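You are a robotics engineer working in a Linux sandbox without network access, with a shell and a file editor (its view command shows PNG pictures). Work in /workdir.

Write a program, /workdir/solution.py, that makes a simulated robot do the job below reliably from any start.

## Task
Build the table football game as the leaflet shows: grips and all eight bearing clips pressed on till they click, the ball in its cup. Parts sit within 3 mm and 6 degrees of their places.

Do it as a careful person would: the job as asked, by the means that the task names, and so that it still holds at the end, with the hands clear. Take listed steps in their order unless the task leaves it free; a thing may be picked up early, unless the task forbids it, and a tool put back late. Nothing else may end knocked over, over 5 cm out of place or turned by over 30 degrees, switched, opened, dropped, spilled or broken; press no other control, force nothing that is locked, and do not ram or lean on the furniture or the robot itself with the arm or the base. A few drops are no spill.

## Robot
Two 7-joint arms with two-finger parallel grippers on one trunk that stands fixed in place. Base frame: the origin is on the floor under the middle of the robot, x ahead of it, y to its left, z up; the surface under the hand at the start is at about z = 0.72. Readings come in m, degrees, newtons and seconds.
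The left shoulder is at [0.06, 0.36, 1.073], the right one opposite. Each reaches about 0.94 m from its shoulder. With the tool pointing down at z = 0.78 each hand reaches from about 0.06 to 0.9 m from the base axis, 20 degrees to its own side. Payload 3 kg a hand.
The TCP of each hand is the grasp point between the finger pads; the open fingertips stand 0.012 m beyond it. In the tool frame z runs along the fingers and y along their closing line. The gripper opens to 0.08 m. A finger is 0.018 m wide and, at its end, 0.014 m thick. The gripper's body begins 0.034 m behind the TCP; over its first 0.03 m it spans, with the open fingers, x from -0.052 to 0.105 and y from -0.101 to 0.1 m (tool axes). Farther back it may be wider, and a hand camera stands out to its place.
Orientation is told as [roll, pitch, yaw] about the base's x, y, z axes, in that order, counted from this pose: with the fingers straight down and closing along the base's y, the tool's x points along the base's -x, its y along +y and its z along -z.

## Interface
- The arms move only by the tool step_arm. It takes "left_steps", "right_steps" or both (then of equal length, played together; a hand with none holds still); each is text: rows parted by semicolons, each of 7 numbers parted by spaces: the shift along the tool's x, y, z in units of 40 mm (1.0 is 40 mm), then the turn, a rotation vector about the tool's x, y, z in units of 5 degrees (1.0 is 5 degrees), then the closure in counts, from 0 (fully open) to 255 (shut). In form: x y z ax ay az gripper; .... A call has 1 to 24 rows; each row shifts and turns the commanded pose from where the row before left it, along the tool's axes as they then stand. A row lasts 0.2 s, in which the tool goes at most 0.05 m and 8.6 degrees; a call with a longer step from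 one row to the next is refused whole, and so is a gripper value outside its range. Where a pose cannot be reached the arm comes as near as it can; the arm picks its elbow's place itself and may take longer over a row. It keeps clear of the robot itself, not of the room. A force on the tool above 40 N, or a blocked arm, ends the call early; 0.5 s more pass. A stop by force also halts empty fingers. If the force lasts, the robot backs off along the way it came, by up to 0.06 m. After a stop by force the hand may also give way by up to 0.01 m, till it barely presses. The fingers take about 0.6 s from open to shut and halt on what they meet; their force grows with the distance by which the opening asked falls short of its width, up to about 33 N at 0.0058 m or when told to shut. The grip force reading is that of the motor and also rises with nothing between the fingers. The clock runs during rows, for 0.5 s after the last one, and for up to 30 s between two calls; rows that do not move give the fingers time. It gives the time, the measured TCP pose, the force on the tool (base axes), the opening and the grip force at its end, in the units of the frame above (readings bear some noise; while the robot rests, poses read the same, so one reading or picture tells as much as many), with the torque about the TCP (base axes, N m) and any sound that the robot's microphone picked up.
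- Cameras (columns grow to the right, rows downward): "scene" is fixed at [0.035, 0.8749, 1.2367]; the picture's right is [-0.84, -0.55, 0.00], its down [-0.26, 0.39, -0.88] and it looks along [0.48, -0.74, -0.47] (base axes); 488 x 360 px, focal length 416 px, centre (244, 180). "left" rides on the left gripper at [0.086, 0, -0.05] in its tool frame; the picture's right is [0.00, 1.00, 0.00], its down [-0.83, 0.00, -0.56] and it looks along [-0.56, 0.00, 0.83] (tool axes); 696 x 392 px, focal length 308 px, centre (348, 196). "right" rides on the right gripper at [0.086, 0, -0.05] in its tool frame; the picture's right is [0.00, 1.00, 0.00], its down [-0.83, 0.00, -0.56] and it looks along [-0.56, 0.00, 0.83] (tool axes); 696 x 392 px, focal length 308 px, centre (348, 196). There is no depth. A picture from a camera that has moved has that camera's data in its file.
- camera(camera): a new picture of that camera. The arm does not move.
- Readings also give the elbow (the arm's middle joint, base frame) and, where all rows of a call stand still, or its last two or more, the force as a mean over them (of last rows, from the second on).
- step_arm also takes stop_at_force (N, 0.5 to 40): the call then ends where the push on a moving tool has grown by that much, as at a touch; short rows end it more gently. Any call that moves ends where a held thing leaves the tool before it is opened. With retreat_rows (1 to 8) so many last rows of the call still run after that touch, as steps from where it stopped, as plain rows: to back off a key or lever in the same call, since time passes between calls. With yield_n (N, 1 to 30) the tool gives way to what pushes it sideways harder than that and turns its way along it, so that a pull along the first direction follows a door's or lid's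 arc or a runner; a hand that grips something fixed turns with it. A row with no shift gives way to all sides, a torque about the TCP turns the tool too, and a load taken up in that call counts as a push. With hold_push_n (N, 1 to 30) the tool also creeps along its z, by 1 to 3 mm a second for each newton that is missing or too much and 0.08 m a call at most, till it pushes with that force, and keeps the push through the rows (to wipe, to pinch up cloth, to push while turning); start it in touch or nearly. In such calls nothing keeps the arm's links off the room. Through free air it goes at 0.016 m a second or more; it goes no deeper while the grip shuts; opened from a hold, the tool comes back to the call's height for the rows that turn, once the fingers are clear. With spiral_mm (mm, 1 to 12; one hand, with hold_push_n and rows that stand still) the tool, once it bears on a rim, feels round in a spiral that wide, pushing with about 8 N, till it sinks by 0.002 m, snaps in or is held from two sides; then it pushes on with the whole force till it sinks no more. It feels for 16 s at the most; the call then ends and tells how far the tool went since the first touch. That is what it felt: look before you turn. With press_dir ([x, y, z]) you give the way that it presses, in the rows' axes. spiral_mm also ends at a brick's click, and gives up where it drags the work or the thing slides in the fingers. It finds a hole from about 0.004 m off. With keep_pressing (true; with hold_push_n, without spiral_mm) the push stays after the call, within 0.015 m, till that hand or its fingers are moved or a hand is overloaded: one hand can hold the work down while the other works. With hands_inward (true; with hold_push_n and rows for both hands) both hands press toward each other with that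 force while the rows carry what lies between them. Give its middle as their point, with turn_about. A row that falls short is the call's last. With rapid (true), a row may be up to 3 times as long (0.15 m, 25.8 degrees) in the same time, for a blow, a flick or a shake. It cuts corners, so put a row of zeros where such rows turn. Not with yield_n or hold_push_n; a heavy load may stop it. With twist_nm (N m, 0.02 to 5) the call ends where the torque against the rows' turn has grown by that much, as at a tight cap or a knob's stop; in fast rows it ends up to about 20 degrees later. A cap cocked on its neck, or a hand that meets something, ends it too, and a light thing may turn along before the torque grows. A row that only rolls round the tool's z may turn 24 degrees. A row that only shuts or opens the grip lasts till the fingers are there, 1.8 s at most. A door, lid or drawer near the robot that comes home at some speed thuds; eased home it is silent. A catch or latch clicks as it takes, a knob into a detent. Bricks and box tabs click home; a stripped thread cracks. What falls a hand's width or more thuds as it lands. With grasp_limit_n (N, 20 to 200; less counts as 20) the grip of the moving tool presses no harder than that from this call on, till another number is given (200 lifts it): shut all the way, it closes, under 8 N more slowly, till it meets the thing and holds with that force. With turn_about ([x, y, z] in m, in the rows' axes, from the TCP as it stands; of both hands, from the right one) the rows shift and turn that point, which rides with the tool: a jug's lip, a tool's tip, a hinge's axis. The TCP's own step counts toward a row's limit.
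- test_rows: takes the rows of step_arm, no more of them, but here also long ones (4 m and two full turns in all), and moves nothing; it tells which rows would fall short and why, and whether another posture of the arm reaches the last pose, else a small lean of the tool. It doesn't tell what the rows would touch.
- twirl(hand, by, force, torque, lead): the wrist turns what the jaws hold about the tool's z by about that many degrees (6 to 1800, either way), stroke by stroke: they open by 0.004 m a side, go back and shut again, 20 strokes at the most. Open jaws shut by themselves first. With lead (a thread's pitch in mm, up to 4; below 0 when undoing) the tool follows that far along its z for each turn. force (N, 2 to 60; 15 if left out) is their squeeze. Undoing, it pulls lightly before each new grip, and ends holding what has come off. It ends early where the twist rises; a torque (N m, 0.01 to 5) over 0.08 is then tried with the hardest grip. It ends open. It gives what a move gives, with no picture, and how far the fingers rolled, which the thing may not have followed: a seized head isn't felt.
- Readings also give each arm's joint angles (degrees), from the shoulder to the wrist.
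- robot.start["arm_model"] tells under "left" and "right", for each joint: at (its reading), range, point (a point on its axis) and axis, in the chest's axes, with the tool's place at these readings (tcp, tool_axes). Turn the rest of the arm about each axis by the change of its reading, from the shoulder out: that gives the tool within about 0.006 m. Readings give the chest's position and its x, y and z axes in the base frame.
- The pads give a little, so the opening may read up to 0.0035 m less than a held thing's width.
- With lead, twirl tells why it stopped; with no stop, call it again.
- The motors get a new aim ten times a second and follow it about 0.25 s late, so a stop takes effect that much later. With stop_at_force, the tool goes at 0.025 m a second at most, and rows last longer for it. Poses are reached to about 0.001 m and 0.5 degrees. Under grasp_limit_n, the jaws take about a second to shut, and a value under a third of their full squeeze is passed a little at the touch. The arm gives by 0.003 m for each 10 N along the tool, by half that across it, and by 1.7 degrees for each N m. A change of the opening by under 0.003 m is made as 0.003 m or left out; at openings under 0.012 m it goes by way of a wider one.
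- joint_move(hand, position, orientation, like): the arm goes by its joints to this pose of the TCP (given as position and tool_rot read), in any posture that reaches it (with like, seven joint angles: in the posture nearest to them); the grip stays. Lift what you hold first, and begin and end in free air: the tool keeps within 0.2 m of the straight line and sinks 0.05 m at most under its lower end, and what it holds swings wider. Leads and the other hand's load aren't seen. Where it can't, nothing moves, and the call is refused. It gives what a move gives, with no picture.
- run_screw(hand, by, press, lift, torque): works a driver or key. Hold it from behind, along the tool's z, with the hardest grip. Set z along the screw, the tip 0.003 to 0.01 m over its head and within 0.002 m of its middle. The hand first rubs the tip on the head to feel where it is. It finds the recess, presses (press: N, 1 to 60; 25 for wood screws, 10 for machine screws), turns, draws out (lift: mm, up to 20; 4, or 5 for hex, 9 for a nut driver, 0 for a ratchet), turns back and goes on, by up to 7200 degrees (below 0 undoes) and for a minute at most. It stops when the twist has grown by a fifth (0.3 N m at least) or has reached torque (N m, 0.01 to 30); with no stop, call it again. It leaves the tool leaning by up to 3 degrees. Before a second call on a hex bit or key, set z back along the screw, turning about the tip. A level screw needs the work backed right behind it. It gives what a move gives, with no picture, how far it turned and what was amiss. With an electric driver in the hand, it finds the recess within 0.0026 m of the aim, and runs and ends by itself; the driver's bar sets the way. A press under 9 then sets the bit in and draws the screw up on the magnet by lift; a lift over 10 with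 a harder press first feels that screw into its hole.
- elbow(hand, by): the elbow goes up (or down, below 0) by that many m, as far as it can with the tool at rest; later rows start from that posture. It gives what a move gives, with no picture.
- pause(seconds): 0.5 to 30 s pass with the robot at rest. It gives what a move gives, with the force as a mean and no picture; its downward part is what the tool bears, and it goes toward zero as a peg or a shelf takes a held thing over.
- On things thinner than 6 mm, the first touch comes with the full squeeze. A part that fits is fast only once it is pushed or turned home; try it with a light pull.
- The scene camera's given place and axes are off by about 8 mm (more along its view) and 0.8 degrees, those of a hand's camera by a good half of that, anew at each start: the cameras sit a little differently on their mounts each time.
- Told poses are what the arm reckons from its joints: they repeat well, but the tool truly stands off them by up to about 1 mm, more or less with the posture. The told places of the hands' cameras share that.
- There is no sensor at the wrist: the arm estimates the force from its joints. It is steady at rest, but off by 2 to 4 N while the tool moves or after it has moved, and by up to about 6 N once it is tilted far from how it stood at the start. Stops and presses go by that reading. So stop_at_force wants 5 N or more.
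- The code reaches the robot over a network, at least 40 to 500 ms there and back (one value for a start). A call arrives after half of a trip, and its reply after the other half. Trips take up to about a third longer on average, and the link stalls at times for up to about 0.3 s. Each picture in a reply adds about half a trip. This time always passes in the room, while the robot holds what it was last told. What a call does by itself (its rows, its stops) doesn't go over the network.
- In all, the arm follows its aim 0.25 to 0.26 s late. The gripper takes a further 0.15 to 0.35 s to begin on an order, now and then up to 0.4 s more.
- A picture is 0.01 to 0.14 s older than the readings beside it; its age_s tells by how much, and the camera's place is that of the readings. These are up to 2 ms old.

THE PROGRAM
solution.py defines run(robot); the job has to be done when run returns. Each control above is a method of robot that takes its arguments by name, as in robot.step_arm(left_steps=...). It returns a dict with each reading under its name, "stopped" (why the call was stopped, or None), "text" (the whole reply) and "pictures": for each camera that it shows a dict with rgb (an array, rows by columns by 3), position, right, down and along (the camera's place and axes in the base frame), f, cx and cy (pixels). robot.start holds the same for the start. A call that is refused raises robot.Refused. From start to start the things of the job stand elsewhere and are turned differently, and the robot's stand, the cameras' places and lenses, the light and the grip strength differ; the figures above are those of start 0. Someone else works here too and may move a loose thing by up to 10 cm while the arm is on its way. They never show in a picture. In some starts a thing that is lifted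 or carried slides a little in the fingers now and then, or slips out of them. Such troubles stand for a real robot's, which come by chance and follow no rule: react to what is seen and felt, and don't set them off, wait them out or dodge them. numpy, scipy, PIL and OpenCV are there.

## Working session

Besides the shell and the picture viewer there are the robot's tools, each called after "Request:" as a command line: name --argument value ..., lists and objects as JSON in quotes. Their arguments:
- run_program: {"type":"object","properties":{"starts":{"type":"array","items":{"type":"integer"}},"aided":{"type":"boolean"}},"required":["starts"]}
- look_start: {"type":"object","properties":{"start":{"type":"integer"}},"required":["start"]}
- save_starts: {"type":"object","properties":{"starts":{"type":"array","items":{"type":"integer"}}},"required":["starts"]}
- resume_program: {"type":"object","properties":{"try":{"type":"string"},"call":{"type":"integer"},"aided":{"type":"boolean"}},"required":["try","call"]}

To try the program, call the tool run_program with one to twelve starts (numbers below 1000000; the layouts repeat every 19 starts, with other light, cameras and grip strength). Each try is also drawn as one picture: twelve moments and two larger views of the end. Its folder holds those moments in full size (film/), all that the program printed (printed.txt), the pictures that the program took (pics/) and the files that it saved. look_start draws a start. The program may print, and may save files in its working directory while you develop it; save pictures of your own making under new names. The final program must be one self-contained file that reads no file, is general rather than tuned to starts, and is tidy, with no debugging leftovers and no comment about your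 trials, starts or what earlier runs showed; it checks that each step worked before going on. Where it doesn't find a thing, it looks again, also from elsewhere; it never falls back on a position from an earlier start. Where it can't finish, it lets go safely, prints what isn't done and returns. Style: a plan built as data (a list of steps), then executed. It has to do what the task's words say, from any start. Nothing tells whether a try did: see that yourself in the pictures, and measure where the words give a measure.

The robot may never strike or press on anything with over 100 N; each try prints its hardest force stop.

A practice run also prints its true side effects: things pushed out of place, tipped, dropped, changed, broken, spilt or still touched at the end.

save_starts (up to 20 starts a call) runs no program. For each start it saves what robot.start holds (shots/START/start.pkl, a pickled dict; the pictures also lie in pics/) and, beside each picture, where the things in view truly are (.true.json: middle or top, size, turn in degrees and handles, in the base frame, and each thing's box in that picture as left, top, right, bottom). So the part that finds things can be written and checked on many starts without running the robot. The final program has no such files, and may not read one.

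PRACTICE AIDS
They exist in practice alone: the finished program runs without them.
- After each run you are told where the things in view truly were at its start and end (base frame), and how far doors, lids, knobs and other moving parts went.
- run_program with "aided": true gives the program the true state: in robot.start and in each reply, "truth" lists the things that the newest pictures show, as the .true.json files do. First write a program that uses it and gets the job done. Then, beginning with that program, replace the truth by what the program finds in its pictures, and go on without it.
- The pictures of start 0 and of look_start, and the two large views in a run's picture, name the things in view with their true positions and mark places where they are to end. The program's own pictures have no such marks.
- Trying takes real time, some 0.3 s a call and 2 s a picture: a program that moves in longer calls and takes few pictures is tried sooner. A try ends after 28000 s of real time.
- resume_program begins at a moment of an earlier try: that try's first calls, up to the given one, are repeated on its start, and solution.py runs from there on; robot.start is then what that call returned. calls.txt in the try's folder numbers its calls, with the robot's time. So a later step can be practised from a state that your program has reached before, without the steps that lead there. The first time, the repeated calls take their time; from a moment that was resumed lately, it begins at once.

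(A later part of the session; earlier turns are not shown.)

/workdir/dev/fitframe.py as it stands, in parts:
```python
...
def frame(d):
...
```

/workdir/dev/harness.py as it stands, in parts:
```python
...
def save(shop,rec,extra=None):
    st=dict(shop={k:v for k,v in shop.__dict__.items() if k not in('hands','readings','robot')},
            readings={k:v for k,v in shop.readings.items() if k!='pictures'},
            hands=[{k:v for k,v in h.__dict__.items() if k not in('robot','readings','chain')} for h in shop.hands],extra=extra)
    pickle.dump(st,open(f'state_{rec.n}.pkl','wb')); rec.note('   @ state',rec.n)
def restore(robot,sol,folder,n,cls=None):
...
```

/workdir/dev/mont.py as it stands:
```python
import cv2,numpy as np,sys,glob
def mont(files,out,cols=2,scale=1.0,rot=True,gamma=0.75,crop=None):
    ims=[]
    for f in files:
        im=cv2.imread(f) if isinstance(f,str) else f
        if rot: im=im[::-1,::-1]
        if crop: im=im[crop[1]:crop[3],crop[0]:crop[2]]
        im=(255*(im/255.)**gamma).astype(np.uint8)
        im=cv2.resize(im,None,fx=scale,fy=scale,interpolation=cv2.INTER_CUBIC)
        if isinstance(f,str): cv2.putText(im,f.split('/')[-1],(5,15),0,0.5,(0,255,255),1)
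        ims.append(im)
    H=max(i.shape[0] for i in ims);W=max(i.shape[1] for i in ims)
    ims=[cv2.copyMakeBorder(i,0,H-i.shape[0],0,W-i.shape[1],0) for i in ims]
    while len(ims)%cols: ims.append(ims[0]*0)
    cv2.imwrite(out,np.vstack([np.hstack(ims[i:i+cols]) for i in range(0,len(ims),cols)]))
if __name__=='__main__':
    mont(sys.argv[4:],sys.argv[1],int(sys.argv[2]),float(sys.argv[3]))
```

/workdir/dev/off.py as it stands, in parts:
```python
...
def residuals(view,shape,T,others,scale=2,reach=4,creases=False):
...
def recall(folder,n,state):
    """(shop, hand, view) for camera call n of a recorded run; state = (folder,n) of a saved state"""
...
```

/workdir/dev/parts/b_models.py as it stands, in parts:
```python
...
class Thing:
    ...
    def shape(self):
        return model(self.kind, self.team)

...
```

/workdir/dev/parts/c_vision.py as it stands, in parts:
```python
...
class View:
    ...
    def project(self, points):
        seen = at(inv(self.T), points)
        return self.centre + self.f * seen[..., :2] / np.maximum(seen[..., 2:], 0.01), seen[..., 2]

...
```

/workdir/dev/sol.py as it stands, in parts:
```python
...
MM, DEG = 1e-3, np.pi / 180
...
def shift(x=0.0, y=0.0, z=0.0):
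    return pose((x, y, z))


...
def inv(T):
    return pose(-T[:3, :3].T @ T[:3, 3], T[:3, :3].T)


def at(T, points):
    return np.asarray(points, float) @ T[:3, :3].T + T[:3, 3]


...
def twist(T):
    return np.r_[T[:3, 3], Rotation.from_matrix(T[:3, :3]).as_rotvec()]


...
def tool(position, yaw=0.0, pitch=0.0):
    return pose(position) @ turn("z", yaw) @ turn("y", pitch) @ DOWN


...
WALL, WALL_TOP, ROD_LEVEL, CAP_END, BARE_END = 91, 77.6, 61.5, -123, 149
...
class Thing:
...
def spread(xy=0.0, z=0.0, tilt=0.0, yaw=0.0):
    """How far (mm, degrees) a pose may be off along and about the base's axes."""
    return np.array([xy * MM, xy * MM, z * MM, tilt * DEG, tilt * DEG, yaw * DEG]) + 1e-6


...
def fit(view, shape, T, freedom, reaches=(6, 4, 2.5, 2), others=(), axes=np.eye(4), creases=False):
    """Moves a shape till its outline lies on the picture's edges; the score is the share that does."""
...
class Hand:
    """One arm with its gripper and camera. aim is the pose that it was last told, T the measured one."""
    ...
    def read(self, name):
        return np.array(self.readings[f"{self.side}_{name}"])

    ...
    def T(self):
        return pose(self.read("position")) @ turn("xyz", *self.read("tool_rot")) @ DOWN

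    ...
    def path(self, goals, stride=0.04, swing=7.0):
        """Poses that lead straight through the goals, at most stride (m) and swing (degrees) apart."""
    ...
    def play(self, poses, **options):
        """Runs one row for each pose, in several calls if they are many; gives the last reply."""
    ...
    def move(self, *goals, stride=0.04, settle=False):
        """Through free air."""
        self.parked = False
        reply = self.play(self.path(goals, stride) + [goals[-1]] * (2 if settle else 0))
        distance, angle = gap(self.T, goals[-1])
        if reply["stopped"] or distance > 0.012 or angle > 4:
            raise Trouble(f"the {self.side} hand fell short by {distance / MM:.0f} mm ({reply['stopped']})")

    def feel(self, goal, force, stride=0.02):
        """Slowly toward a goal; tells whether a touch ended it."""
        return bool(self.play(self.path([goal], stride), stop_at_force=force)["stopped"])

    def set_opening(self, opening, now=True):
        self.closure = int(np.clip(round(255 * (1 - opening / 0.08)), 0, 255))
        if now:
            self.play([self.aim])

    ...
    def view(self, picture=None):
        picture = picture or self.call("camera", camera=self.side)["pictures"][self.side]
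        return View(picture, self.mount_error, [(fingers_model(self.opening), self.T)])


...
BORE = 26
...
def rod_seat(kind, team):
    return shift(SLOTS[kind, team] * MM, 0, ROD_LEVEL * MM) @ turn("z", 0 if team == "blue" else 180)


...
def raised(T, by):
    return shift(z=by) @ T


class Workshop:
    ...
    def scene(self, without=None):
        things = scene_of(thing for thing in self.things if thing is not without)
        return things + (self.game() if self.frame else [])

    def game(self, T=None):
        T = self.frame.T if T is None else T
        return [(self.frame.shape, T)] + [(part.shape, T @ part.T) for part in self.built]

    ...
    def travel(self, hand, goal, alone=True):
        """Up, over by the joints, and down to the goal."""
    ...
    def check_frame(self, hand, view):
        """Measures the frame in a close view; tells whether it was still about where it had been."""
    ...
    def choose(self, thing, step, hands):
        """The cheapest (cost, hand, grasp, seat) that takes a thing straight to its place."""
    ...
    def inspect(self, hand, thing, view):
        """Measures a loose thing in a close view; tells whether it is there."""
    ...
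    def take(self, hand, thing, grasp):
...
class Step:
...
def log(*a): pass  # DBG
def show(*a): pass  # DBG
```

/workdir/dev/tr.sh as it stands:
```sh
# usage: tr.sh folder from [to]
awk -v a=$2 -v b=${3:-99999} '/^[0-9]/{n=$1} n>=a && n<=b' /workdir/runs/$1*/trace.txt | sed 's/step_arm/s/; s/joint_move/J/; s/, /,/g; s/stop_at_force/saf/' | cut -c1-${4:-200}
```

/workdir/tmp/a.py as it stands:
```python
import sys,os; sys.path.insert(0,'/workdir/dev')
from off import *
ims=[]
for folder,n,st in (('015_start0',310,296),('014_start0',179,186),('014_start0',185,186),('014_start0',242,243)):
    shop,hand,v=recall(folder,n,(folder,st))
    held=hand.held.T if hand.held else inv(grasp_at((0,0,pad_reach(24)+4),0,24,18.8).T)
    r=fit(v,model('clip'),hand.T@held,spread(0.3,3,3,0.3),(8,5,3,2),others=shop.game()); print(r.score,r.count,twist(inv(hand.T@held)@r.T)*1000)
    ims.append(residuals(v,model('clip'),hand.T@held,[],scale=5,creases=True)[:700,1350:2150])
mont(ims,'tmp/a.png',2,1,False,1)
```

View /workdir/tmp/a.png

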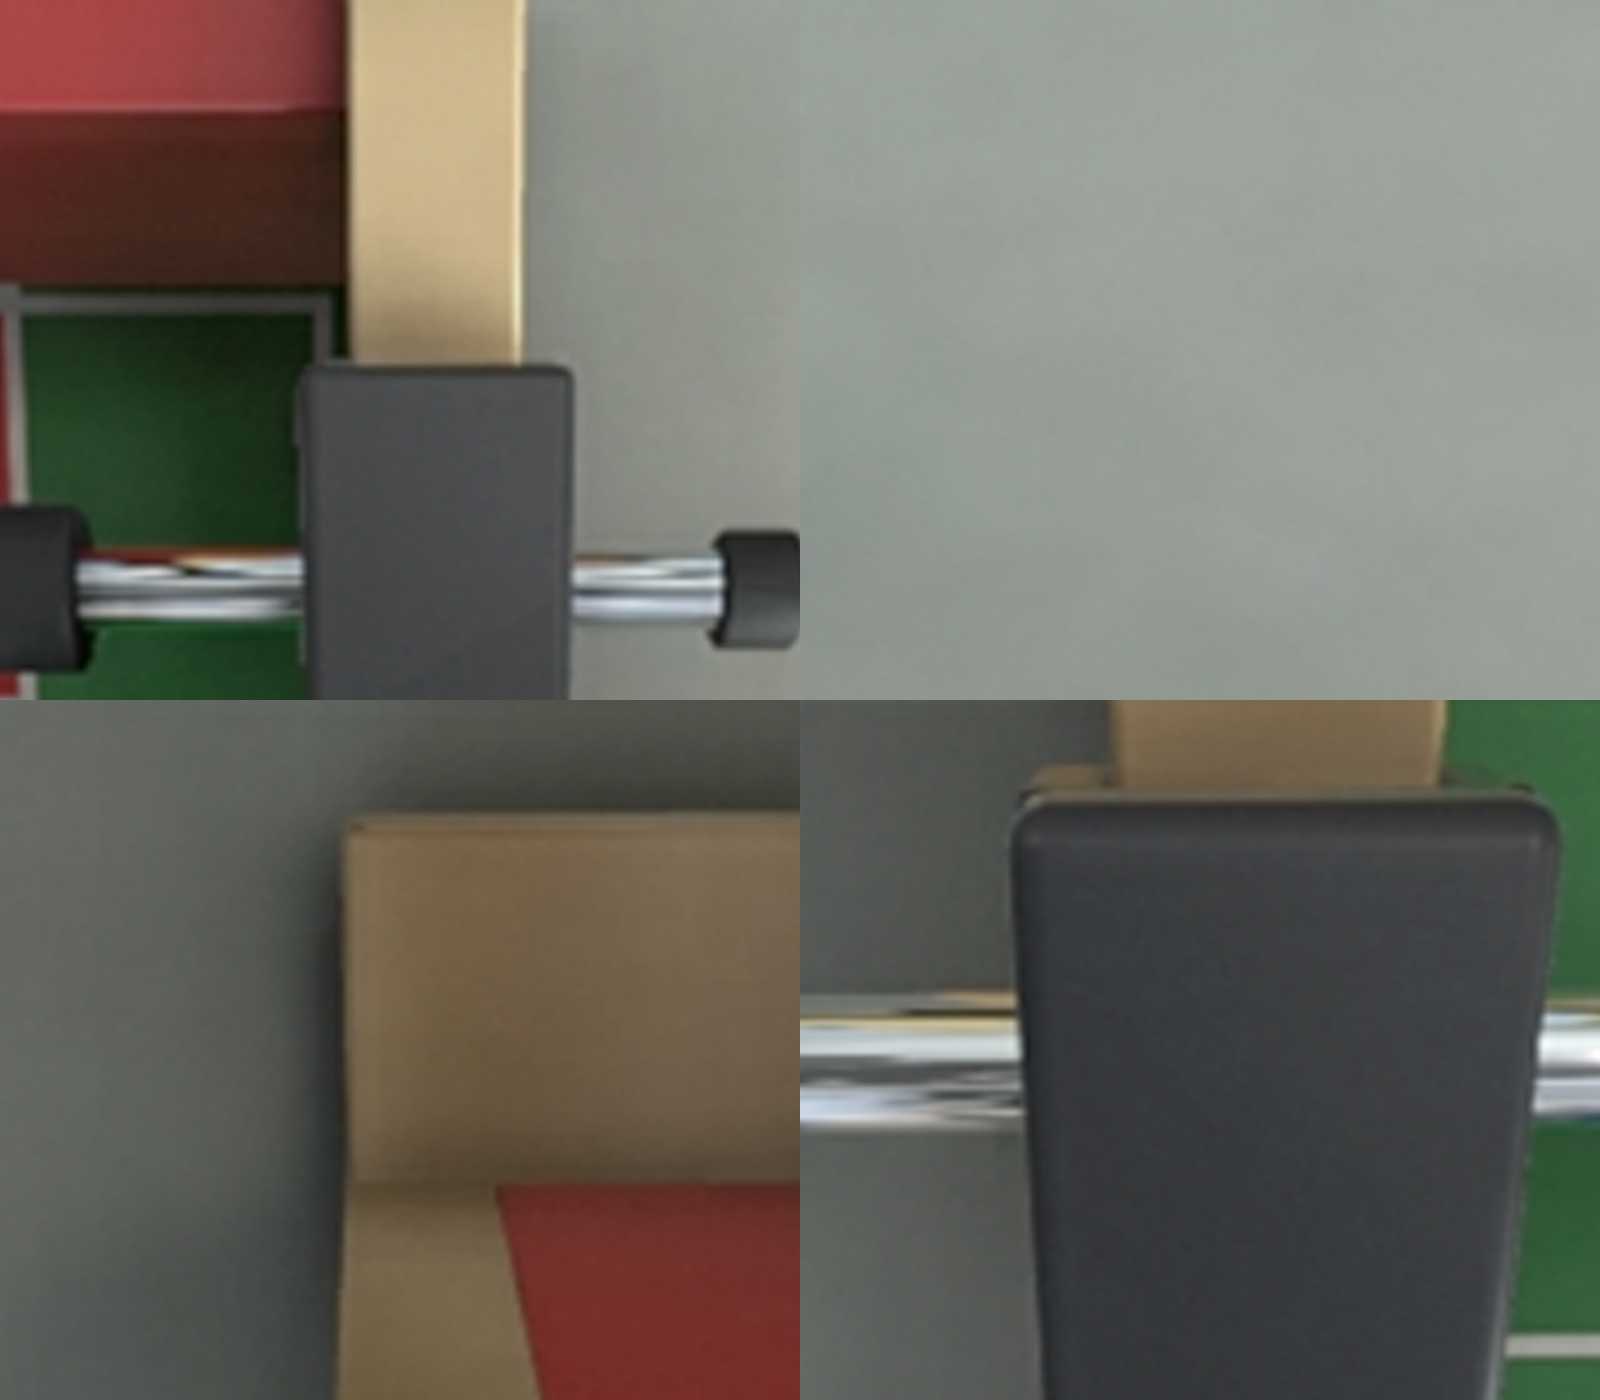

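```bash
cd /workdir && sed -i 's/scale=5,creases=True)\[:700,1350:2150\]/scale=4,creases=True)[1040:,1130:1650]/; s/mont(ims,.tmp\/a.png.,2/mont(ims,"tmp\/a.png",4/' tmp/a.py && python tmp/a.py >/dev/null
```

```text
(no output)
```

View /workdir/tmp/a.png

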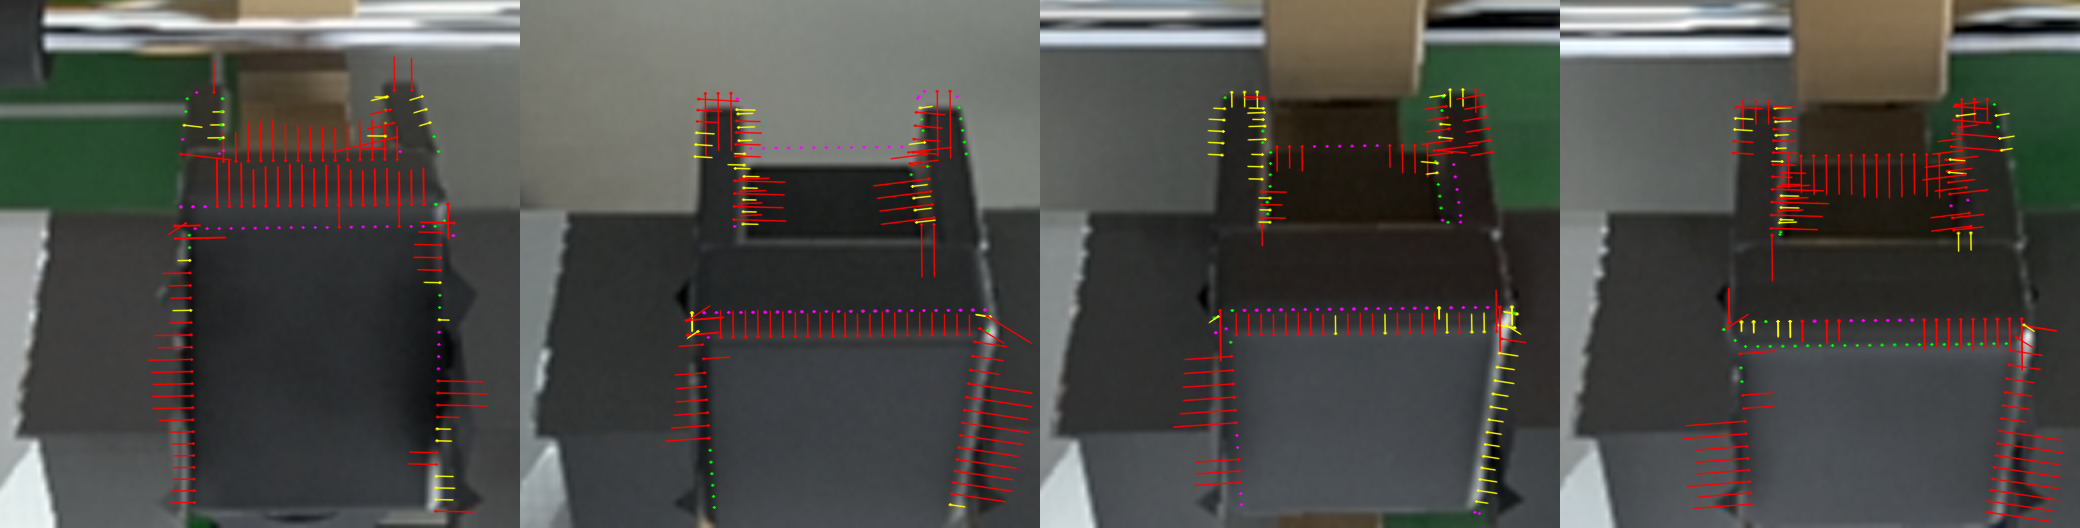

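```bash
cd /workdir && cat > solution.py <<'E'
import sys; sys.path.insert(0,'/workdir/dev')
import sol,harness
from sol import *
def run(robot):
    shop,robot,_=harness.restore(robot,sol,'015_start0',296); log=sol.log
    for k,step in enumerate([Step('grip','red',('keeper','red')),Step('grip','red',('striker','red'))]):
        hand,brace=shop.hands[1],shop.hands[0]
        opts=[(shop.choose(t,step,[hand]),t) for t in shop.things if (t.kind,t.team)==('grip','red')]
        (cost,hand,grasp,seat),thing=min(opts,key=lambda o:o[0][0]); log('choose',np.array([o[0][0] for o in opts]),hand.side,grasp.T[:3,3],grasp.T[:3,0])
        hand.set_opening(0.06,now=False)
        shop.travel(hand,raised(thing.T@grasp.T,0.06))
        shop.inspect(hand,thing,hand.view())
        shop.take(hand,thing,grasp)
        hand.move(raised(hand.aim,0.07),settle=True)
        sol.show(hand.view(),[(hand.held.shape,hand.T@hand.held.T)],'held')
        def back(F,d): return F@seat@shift(y=d*MM)@inv(hand.held.T)
        shop.travel(hand,raised(back(shop.frame.T,BORE+8),0.035))
        F=shop.check_frame(hand,hand.view())
        R=F@rod_seat(*step.rod)
        B=R@tool(np.array([0,CAP_END-9-4,3])*MM,90)
        brace.set_opening(0,now=False)
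        shop.travel(brace,raised(B,0.04),alone=False)
        F2=shop.check_frame(brace,brace.view())
        B=F2@rod_seat(*step.rod)@tool(np.array([0,CAP_END-9-4,3])*MM,90)
        brace.feel(B,6); brace.move(B@shift(-3.5*MM),settle=True)
        sol.show(brace.view(),[],'brace')
        hand.move(back(F,BORE+8),settle=True)
        sol.show(hand.view(),[(hand.held.shape,hand.T@hand.held.T)]+shop.game(F)[1:],'before')
        harness.save(shop,robot,(hand.side,seat,F))
        hand.feel(back(F,-25),7,0.003)
        d=at(inv(F@seat),(hand.T@hand.held.T)[:3,3]); log('at',d*1000, brace.read('contact_force'))
        for j in range(14):
            r=hand.play([hand.aim@inv(grasp.T)@shift(y=-1.5*MM)@grasp.T]*2)
            d=at(inv(F@seat),(hand.T@hand.held.T)[:3,3]); log('at',d*1000,brace.read('contact_force'),brace.read('position')*1000)
            if r['stopped'] or np.linalg.norm(hand.read('contact_force'))>33 or r.get('heard'): break
        sol.show(hand.view(),[(hand.held.shape,hand.T@hand.held.T)],'pushed')
        hand.move(hand.aim@inv(grasp.T)@shift(y=j*1.5*MM)@grasp.T,settle=True)
        hand.set_opening(0.032); hand.held=None
        hand.move(raised(hand.aim,0.06),settle=True)
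        brace.move(brace.aim@shift(3*MM),raised(brace.aim@shift(3*MM),0.06))
        v=hand.view(); r=fit(v,thing.shape,F@seat,spread(8,0.5,0.5,1),(20,12,8,5,3),others=shop.game()); log('placed',r.score,twist(inv(F@seat)@r.T)*1000)
        sol.show(v,[(thing.shape,r.T)],'placed')
        shop.built.append(Thing(step.kind,step.team,seat))
        harness.save(shop,robot)
E
```

```text
(no output)
```

Request:
resume_program --try "015_start0" --call 296 --aided true

```text
start 0: the program crashed; ended at 426 s after 1 calls; force stops 0; side effects: none; picture: runs/016_start0/film.png
truly, at the start (base frame, m): table football frame middle [0.498, 0.045, 0.763], turned -91.0 degrees; keeper rod middle [0.54, -0.338, 0.763], turned 90.0 degrees; striker rod middle [0.6, -0.338, 0.763], turned -90.0 degrees; red goal middle [0.587, -0.155, 0.744], turned 88.0 degrees; striker rod middle [0.54, 0.358, 0.763], turned 90.0 degrees; keeper rod middle [0.6, 0.358, 0.763], turned -90.0 degrees; blue goal middle [0.391, 0.344, 0.744], turned 151.0 degrees; game ball middle [0.695, 0.374, 0.73], turned 124.0 degrees; rod grip middle [0.448, -0.315, 0.73], turned 137.0 degrees; rod grip middle [0.32, -0.267, 0.73], turned 157.0 degrees; bearing clip middle [0.428, -0.203, 0.729], turned -38.0 degrees; bearing clip middle [0.482, -0.132, 0.729], turned 164.0 degrees; bearing clip middle [0.396, -0.283, 0.729], turned -104.0 degrees; bearing clip middle [0.488, -0.389, 0.729], turned -61.0 degrees; rod grip middle [0.453, 0.271, 0.73], turned -61.0 degrees; rod grip middle [0.427, 0.448, 0.73], turned -55.0 degrees
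truly, at the end (base frame, m): table football frame middle [0.492, 0.045, 0.763], turned -89.0 degrees; keeper rod middle [0.395, 0.026, 0.771], turned 1.0 degrees; striker rod middle [0.526, 0.028, 0.771], turned 1.0 degrees; red goal middle [0.34, 0.039, 0.757], turned 91.0 degrees; striker rod middle [0.458, 0.054, 0.771], turned -179.0 degrees; keeper rod middle [0.592, 0.055, 0.771], turned 0.0 degrees; blue goal middle [0.643, 0.043, 0.757], turned -89.0 degrees; game ball middle [0.695, 0.374, 0.73], turned 124.0 degrees; rod grip middle [0.448, -0.315, 0.73], turned 137.0 degrees; rod grip middle [0.32, -0.267, 0.73], turned 157.0 degrees; bearing clip middle [0.524, 0.133, 0.796], turned 90.0 degrees; bearing clip middle [0.482, -0.132, 0.729], turned 164.0 degrees; bearing clip middle [0.459, -0.05, 0.796], turned 91.0 degrees; bearing clip middle [0.488, -0.389, 0.729], turned -61.0 degrees; rod grip middle [0.453, 0.271, 0.73], turned -61.0 degrees; rod grip middle [0.427, 0.448, 0.73], turned -55.0 degrees
Traceback (most recent call last):
  File "solution.py", line 11, in run
    shop.travel(hand,raised(thing.T@grasp.T,0.06))
    ~~~~~~~~~~~^^^^^^^^^^^^^^^^^^^^^^^^^^^^^^^^^^^
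  File "/workdir/dev/sol.py", line 1002, in travel
    self.park(self.other(hand))
    ~~~~~~~~~^^^^^^^^^^^^^^^^^^
  File "/workdir/dev/sol.py", line 1026, in park
    self.travel(hand, tool((0.4, SIDES[hand.side] * 0.52, 1.04)), alone=False)
    ~~~~~~~~~~~^^^^^^^^^^^^^^^^^^^^^^^^^^^^^^^^^^^^^^^^^^^^^^^^^^^^^^^^^^^^^^^
  File "/workdir/dev/sol.py", line 1021, in travel
    hand.move(ends[0])
    ~~~~~~~~~^^^^^^^^^
  File "/workdir/dev/sol.py", line 875, in move
    raise Trouble(f"the {self.side} hand fell short by {distance / MM:.0f} mm ({reply['stopped']})")
sol.Trouble: the left hand fell short by 17 mm (None)
```

```bash
cd /workdir && sh dev/tr.sh 016_start0 170 999 200 | grep -vE " J |camera" | sed 's/: the force on the tool changed.*//'
```

```text
297 s  t425.9 l p[520.1,134.3,859.2] r[0.0,11.9,-0.3] F[-1.2,0.4,-0.1] w28.4 
```

```bash
cd /workdir && ls runs/015_start0/state*; sed -i "s/'015_start0',296/'015_start0',277/" solution.py
```

```text
runs/015_start0/state_277.pkl
runs/015_start0/state_296.pkl
```

Request:
resume_program --try "015_start0" --call 277 --aided true

```text
start 0: the program crashed; ended at 452 s after 57 calls; force stops 0; side effects: none; picture: runs/017_start0/film.png
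truly, at the start (base frame, m): table football frame middle [0.498, 0.045, 0.763], turned -91.0 degrees; keeper rod middle [0.54, -0.338, 0.763], turned 90.0 degrees; striker rod middle [0.6, -0.338, 0.763], turned -90.0 degrees; red goal middle [0.587, -0.155, 0.744], turned 88.0 degrees; striker rod middle [0.54, 0.358, 0.763], turned 90.0 degrees; keeper rod middle [0.6, 0.358, 0.763], turned -90.0 degrees; blue goal middle [0.391, 0.344, 0.744], turned 151.0 degrees; game ball middle [0.695, 0.374, 0.73], turned 124.0 degrees; rod grip middle [0.448, -0.315, 0.73], turned 137.0 degrees; rod grip middle [0.32, -0.267, 0.73], turned 157.0 degrees; bearing clip middle [0.428, -0.203, 0.729], turned -38.0 degrees; bearing clip middle [0.482, -0.132, 0.729], turned 164.0 degrees; bearing clip middle [0.396, -0.283, 0.729], turned -104.0 degrees; bearing clip middle [0.488, -0.389, 0.729], turned -61.0 degrees; rod grip middle [0.453, 0.271, 0.73], turned -61.0 degrees; rod grip middle [0.427, 0.448, 0.73], turned -55.0 degrees
truly, at the end (base frame, m): table football frame middle [0.499, 0.045, 0.763], turned -91.0 degrees; keeper rod middle [0.402, 0.028, 0.771], turned -1.0 degrees; striker rod middle [0.533, 0.027, 0.771], turned -1.0 degrees; red goal middle [0.347, 0.044, 0.757], turned 89.0 degrees; striker rod middle [0.466, 0.055, 0.771], turned -1.0 degrees; keeper rod middle [0.6, 0.052, 0.771], turned 179.0 degrees; blue goal middle [0.651, 0.038, 0.757], turned -91.0 degrees; game ball middle [0.695, 0.374, 0.73], turned 124.0 degrees; rod grip middle [0.395, -0.111, 0.782], turned 43.0 degrees; rod grip middle [0.54, -0.149, 0.73], turned 92.0 degrees; bearing clip middle [0.482, -0.132, 0.729], turned 164.0 degrees; bearing clip middle [0.463,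 -0.049, 0.796], turned 89.0 degrees; bearing clip middle [0.488, -0.389, 0.729], turned -61.0 degrees; rod grip middle [0.453, 0.271, 0.73], turned -61.0 degrees; rod grip middle [0.427, 0.448, 0.73], turned -55.0 degrees; bearing clip middle [0.673, 0.22, 0.729], turned 23.0 degrees
Traceback (most recent call last):
  File "solution.py", line 19, in run
    R=F@rod_seat(*step.rod)
      ~^~~~~~~~~~~~~~~~~~~~
ValueError: matmul: Input operand 0 does not have enough dimensions (has 0, gufunc core with signature (n?,k),(k,m?)->(n?,m?) requires 1)
```

```bash
cd /workdir && sh dev/tr.sh 017_start0 170 999 200 | grep -vE " J |camera" | sed 's/: the force on the tool changed.*//'
```

```text
278 s  t385.0 l p[401.5,135.4,876.8] r[0.0,0.0,-1.2] F[-2.5,-0.2,-0.9] w28.4 
280 s  t388.4 l p[400.1,519.9,1039.8] r[0.1,0.1,-0.1] F[-1.4,-0.7,0.3] w28.4 
282 s  t391.8 r p[448.1,-323.5,795.3] r[0.0,0.0,78.8] F[-0.9,0.1,0.8] w59.4 
   # inspect grip 0.91 34.3133 [1.62,-0.52,-0.28,0.0,-0.0,0.62]
284 s  t393.2 r p[446.3,-323.1,785.7] r[-0.1,0.0,78.8] F[0.1,-0.2,0.0] w32.3 
285 s {'saf': 7} t395.8 r p[446.9,-322.3,735.4] r[-0.1,0.0,78.8] F[0.3,0.4,1.8] w32.3 
286 s  t397.0 r p[446.9,-322.3,735.4] r[-0.1,0.0,78.8] F[0.5,0.4,1.8] w19.1 
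   # held [0.58,0.23,-0.18,0.0,-1.75,-0.69] 0.0191
287 s  t398.4 r p[446.3,-322.3,805.7] r[-0.1,0.0,78.8] F[-0.5,-1.8,-1.0] w19.1 
289 s  t399.6 r p[446.4,-322.8,869.5] r[0.0,0.1,78.8] F[0.8,-1.4,-1.4] w19.1 
291 s  t402.2 r p[395.7,-149.6,822.0] r[0.0,0.0,89.0] F[0.4,-1.0,0.1] w19.1 
   # frame 0.96 126 [0.04,3.39,0.48,-0.32,0.13,-10.28]
294 s  t405.7 l p[402.7,183.8,825.1] r[0.0,-0.2,-91.8] F[-1.9,-0.3,-0.2] w0.0 
   # frame 0.77 370 [3.51,-8.05,-2.37,-1.8,0.23,9.72]
296 s {'saf': 6} t408.5 l p[404.6,175.1,781.5] r[0.0,-0.1,-91.3] F[-1.5,0.3,0.3] w0.0 
297 s  t409.7 l p[404.5,170.8,781.9] r[0.0,-0.1,-90.9] F[-2.0,0.1,-0.7] w0.0 
299 s  t411.0 r p[394.2,-144.8,788.1] r[-0.1,0.0,88.5] F[0.4,-1.2,-1.7] w19.1 
   @ state 300
301 s {'saf': 7} t414.0 r p[394.3,-119.4,787.2] r[0.0,0.0,88.5] F[1.2,-1.3,0.6] w19.1 stopped in row 11 (right hand)
   # at [0.41,8.28,-0.52] [-2.4,1.0,-0.5]
302 s  t415.2 r p[394.8,-118.8,788.0] r[0.0,0.1,88.5] F[0.9,-3.7,-0.5] w19.1 
   # at [-0.07,7.68,0.27] [-2.0,2.9,-0.6] [404.9,173.6,782.0]
303 s  t416.1 r p[394.7,-118.1,787.6] r[0.0,0.1,88.4] F[1.5,-6.7,0.5] w19.1 
   # at [0.04,6.98,-0.13] [-1.8,5.3,0.0] [404.9,174.4,782.2]
304 s  t417.1 r p[395.2,-117.2,787.2] r[0.0,0.1,88.4] F[0.7,-8.8,0.2] w19.1 
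   # at [-0.44,6.07,-0.53] [-1.8,7.2,0.3] [404.9,174.9,782.0]
305 s  t418.1 r p[395.3,-116.5,787.8] r[0.1,0.2,88.3] F[-0.6,-10.5,0.7] w19.1 
   # at [-0.52,5.38,0.05] [-1.7,9.3,0.7] [404.9,175.8,781.9]
306 s  t419.1 r p[394.6,-115.6,787.1] r[0.1,0.2,88.3] F[-0.8,-12.8,0.6] w19.1 
   # at [0.2,4.5,-0.65] [-1.5,11.3,1.0] [404.9,176.7,781.8]
307 s  t420.1 r p[394.7,-115.1,787.3] r[0.1,0.3,88.2] F[-0.5,-14.9,0.1] w19.1 
   # at [0.1,4.0,-0.46] [-1.5,13.2,1.3] [404.8,177.1,782.0]
308 s  t421.2 r p[394.9,-113.3,787.5] r[0.2,0.3,88.4] F[-0.8,-16.3,-0.4] w19.1  heard=snap
   # at [-0.01,2.2,-0.26] [-1.6,15.1,1.6] [405.0,177.8,782.1]
310 s  t422.6 r p[395.3,-118.4,787.6] r[0.0,0.2,88.5] F[-0.3,-1.6,-0.3] w19.1 
311 s  t423.7 r p[394.9,-117.9,787.6] r[0.0,0.2,88.5] F[-0.1,-0.7,0.3] w32.0 
312 s  t425.1 r p[394.7,-118.1,847.7] r[0.0,0.2,88.5] F[-0.5,-0.8,-2.9] w32.0 
313 s  t426.3 l p[404.8,176.5,841.9] r[0.0,-0.1,-90.8] F[-1.1,0.6,-1.2] w0.0 
   # placed 0.733 [0.01,7.84,0.02,4.78,-0.32,-1.41]
   @ state 314
   # choose [inf] right [-0.0,0.0063,0.0085] [0.0,0.8192,0.5736]
315 s  t427.3 l p[404.3,177.8,869.9] r[-0.1,-0.1,-90.3] F[-1.1,1.0,-1.5] w0.0 
317 s  t431.8 l p[400.1,519.9,1039.9] r[-0.1,-0.1,0.0] F[-0.6,0.5,0.0] w0.0 
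318 s  t433.1 r p[394.7,-117.9,870.5] r[0.0,0.2,88.5] F[0.8,-0.3,-1.0] w60.1 
320 s  t436.2 r p[318.9,-273.2,798.1] r[0.1,35.1,98.5] F[-0.4,1.0,0.7] w60.1 
   # inspect grip 0.94 5.7902 [-1.64,-0.01,-0.2,0.0,-0.0,4.89]
322 s  t437.6 r p[320.8,-272.8,788.2] r[0.1,35.1,98.5] F[-0.9,1.4,2.1] w32.0 
323 s {'saf': 7} t440.2 r p[320.6,-273.1,737.8] r[0.1,35.1,98.5] F[-1.2,1.7,1.1] w32.0 
324 s  t441.4 r p[320.6,-273.1,737.8] r[0.1,35.1,98.5] F[-1.2,1.8,1.0] w19.1 
   # held [0.04,-0.14,0.51,-1.74,1.43,2.58] 0.0191
325 s  t442.8 r p[320.5,-272.7,808.5] r[0.2,35.1,98.5] F[-0.2,0.3,0.6] w19.1 
327 s  t443.9 r p[320.1,-272.6,869.8] r[0.2,35.0,98.6] F[-0.2,1.6,0.0] w19.1 
329 s  t447.5 r p[533.1,-155.7,824.4] r[-0.1,35.1,89.0] F[-0.2,-0.2,2.0] w19.1 
   # frame 0.00 0 [0.0,0.0,0.0,0.0,0.0,0.0]
331 s  t449.2 r p[533.3,-155.4,870.0] r[-0.2,35.0,89.1] F[1.2,0.7,-0.1] w79.9  heard=thud
333 s  t451.8 r p[485.4,7.3,1011.5] r[0.1,19.1,60.0] F[0.1,-1.7,1.0] w79.9 
   # frame found again [0.4983,0.042,0.72] -1.4244
```

```bash
cd /workdir
cat > tmp/a.py <<'E'
import sys,os; sys.path.insert(0,'/workdir/dev')
from off import *
ims=[]
for folder,n,st,kind in (('014_start0',174,169,'clip'),('014_start0',206,200,'clip'),('014_start0',262,256,'clip'),('015_start0',302,296,'clip'),('017_start0',283,277,'grip'),('017_start0',321,314,'grip')):
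    sf=[f for f in ('013_start0','014_start0','015_start0','017_start0') if os.path.exists(f'runs/{f}/state_{st}.pkl')][0]
    shop,hand,v=recall(folder,n,(sf,st))
    t=min((t for t in shop.things if t.kind==kind),key=lambda t:np.linalg.norm(t.T[:2,3]-hand.T[:2,3]))
    r=fit(v,t.shape,t.T,spread(4,0,0,8),(12,8,5,3,2),others=shop.scene(t)); print(r.score,r.count)
    u=(v.project(at(r.T,t.shape.middle))[0]*4).astype(int)
    ims.append(residuals(v,t.shape,r.T,[],scale=4,creases=False)[max(0,u[1]-230):u[1]+230,u[0]-150:u[0]+150])
mont(ims,'tmp/a.png',6,1,False,1)
E
python tmp/a.py
```

```text
0.5132611445602567 124
0.8553664460938285 112
0.5884072079043869 113
0.8568340484799779 139
0.8742663904740453 103
0.9266916924645828 111
```

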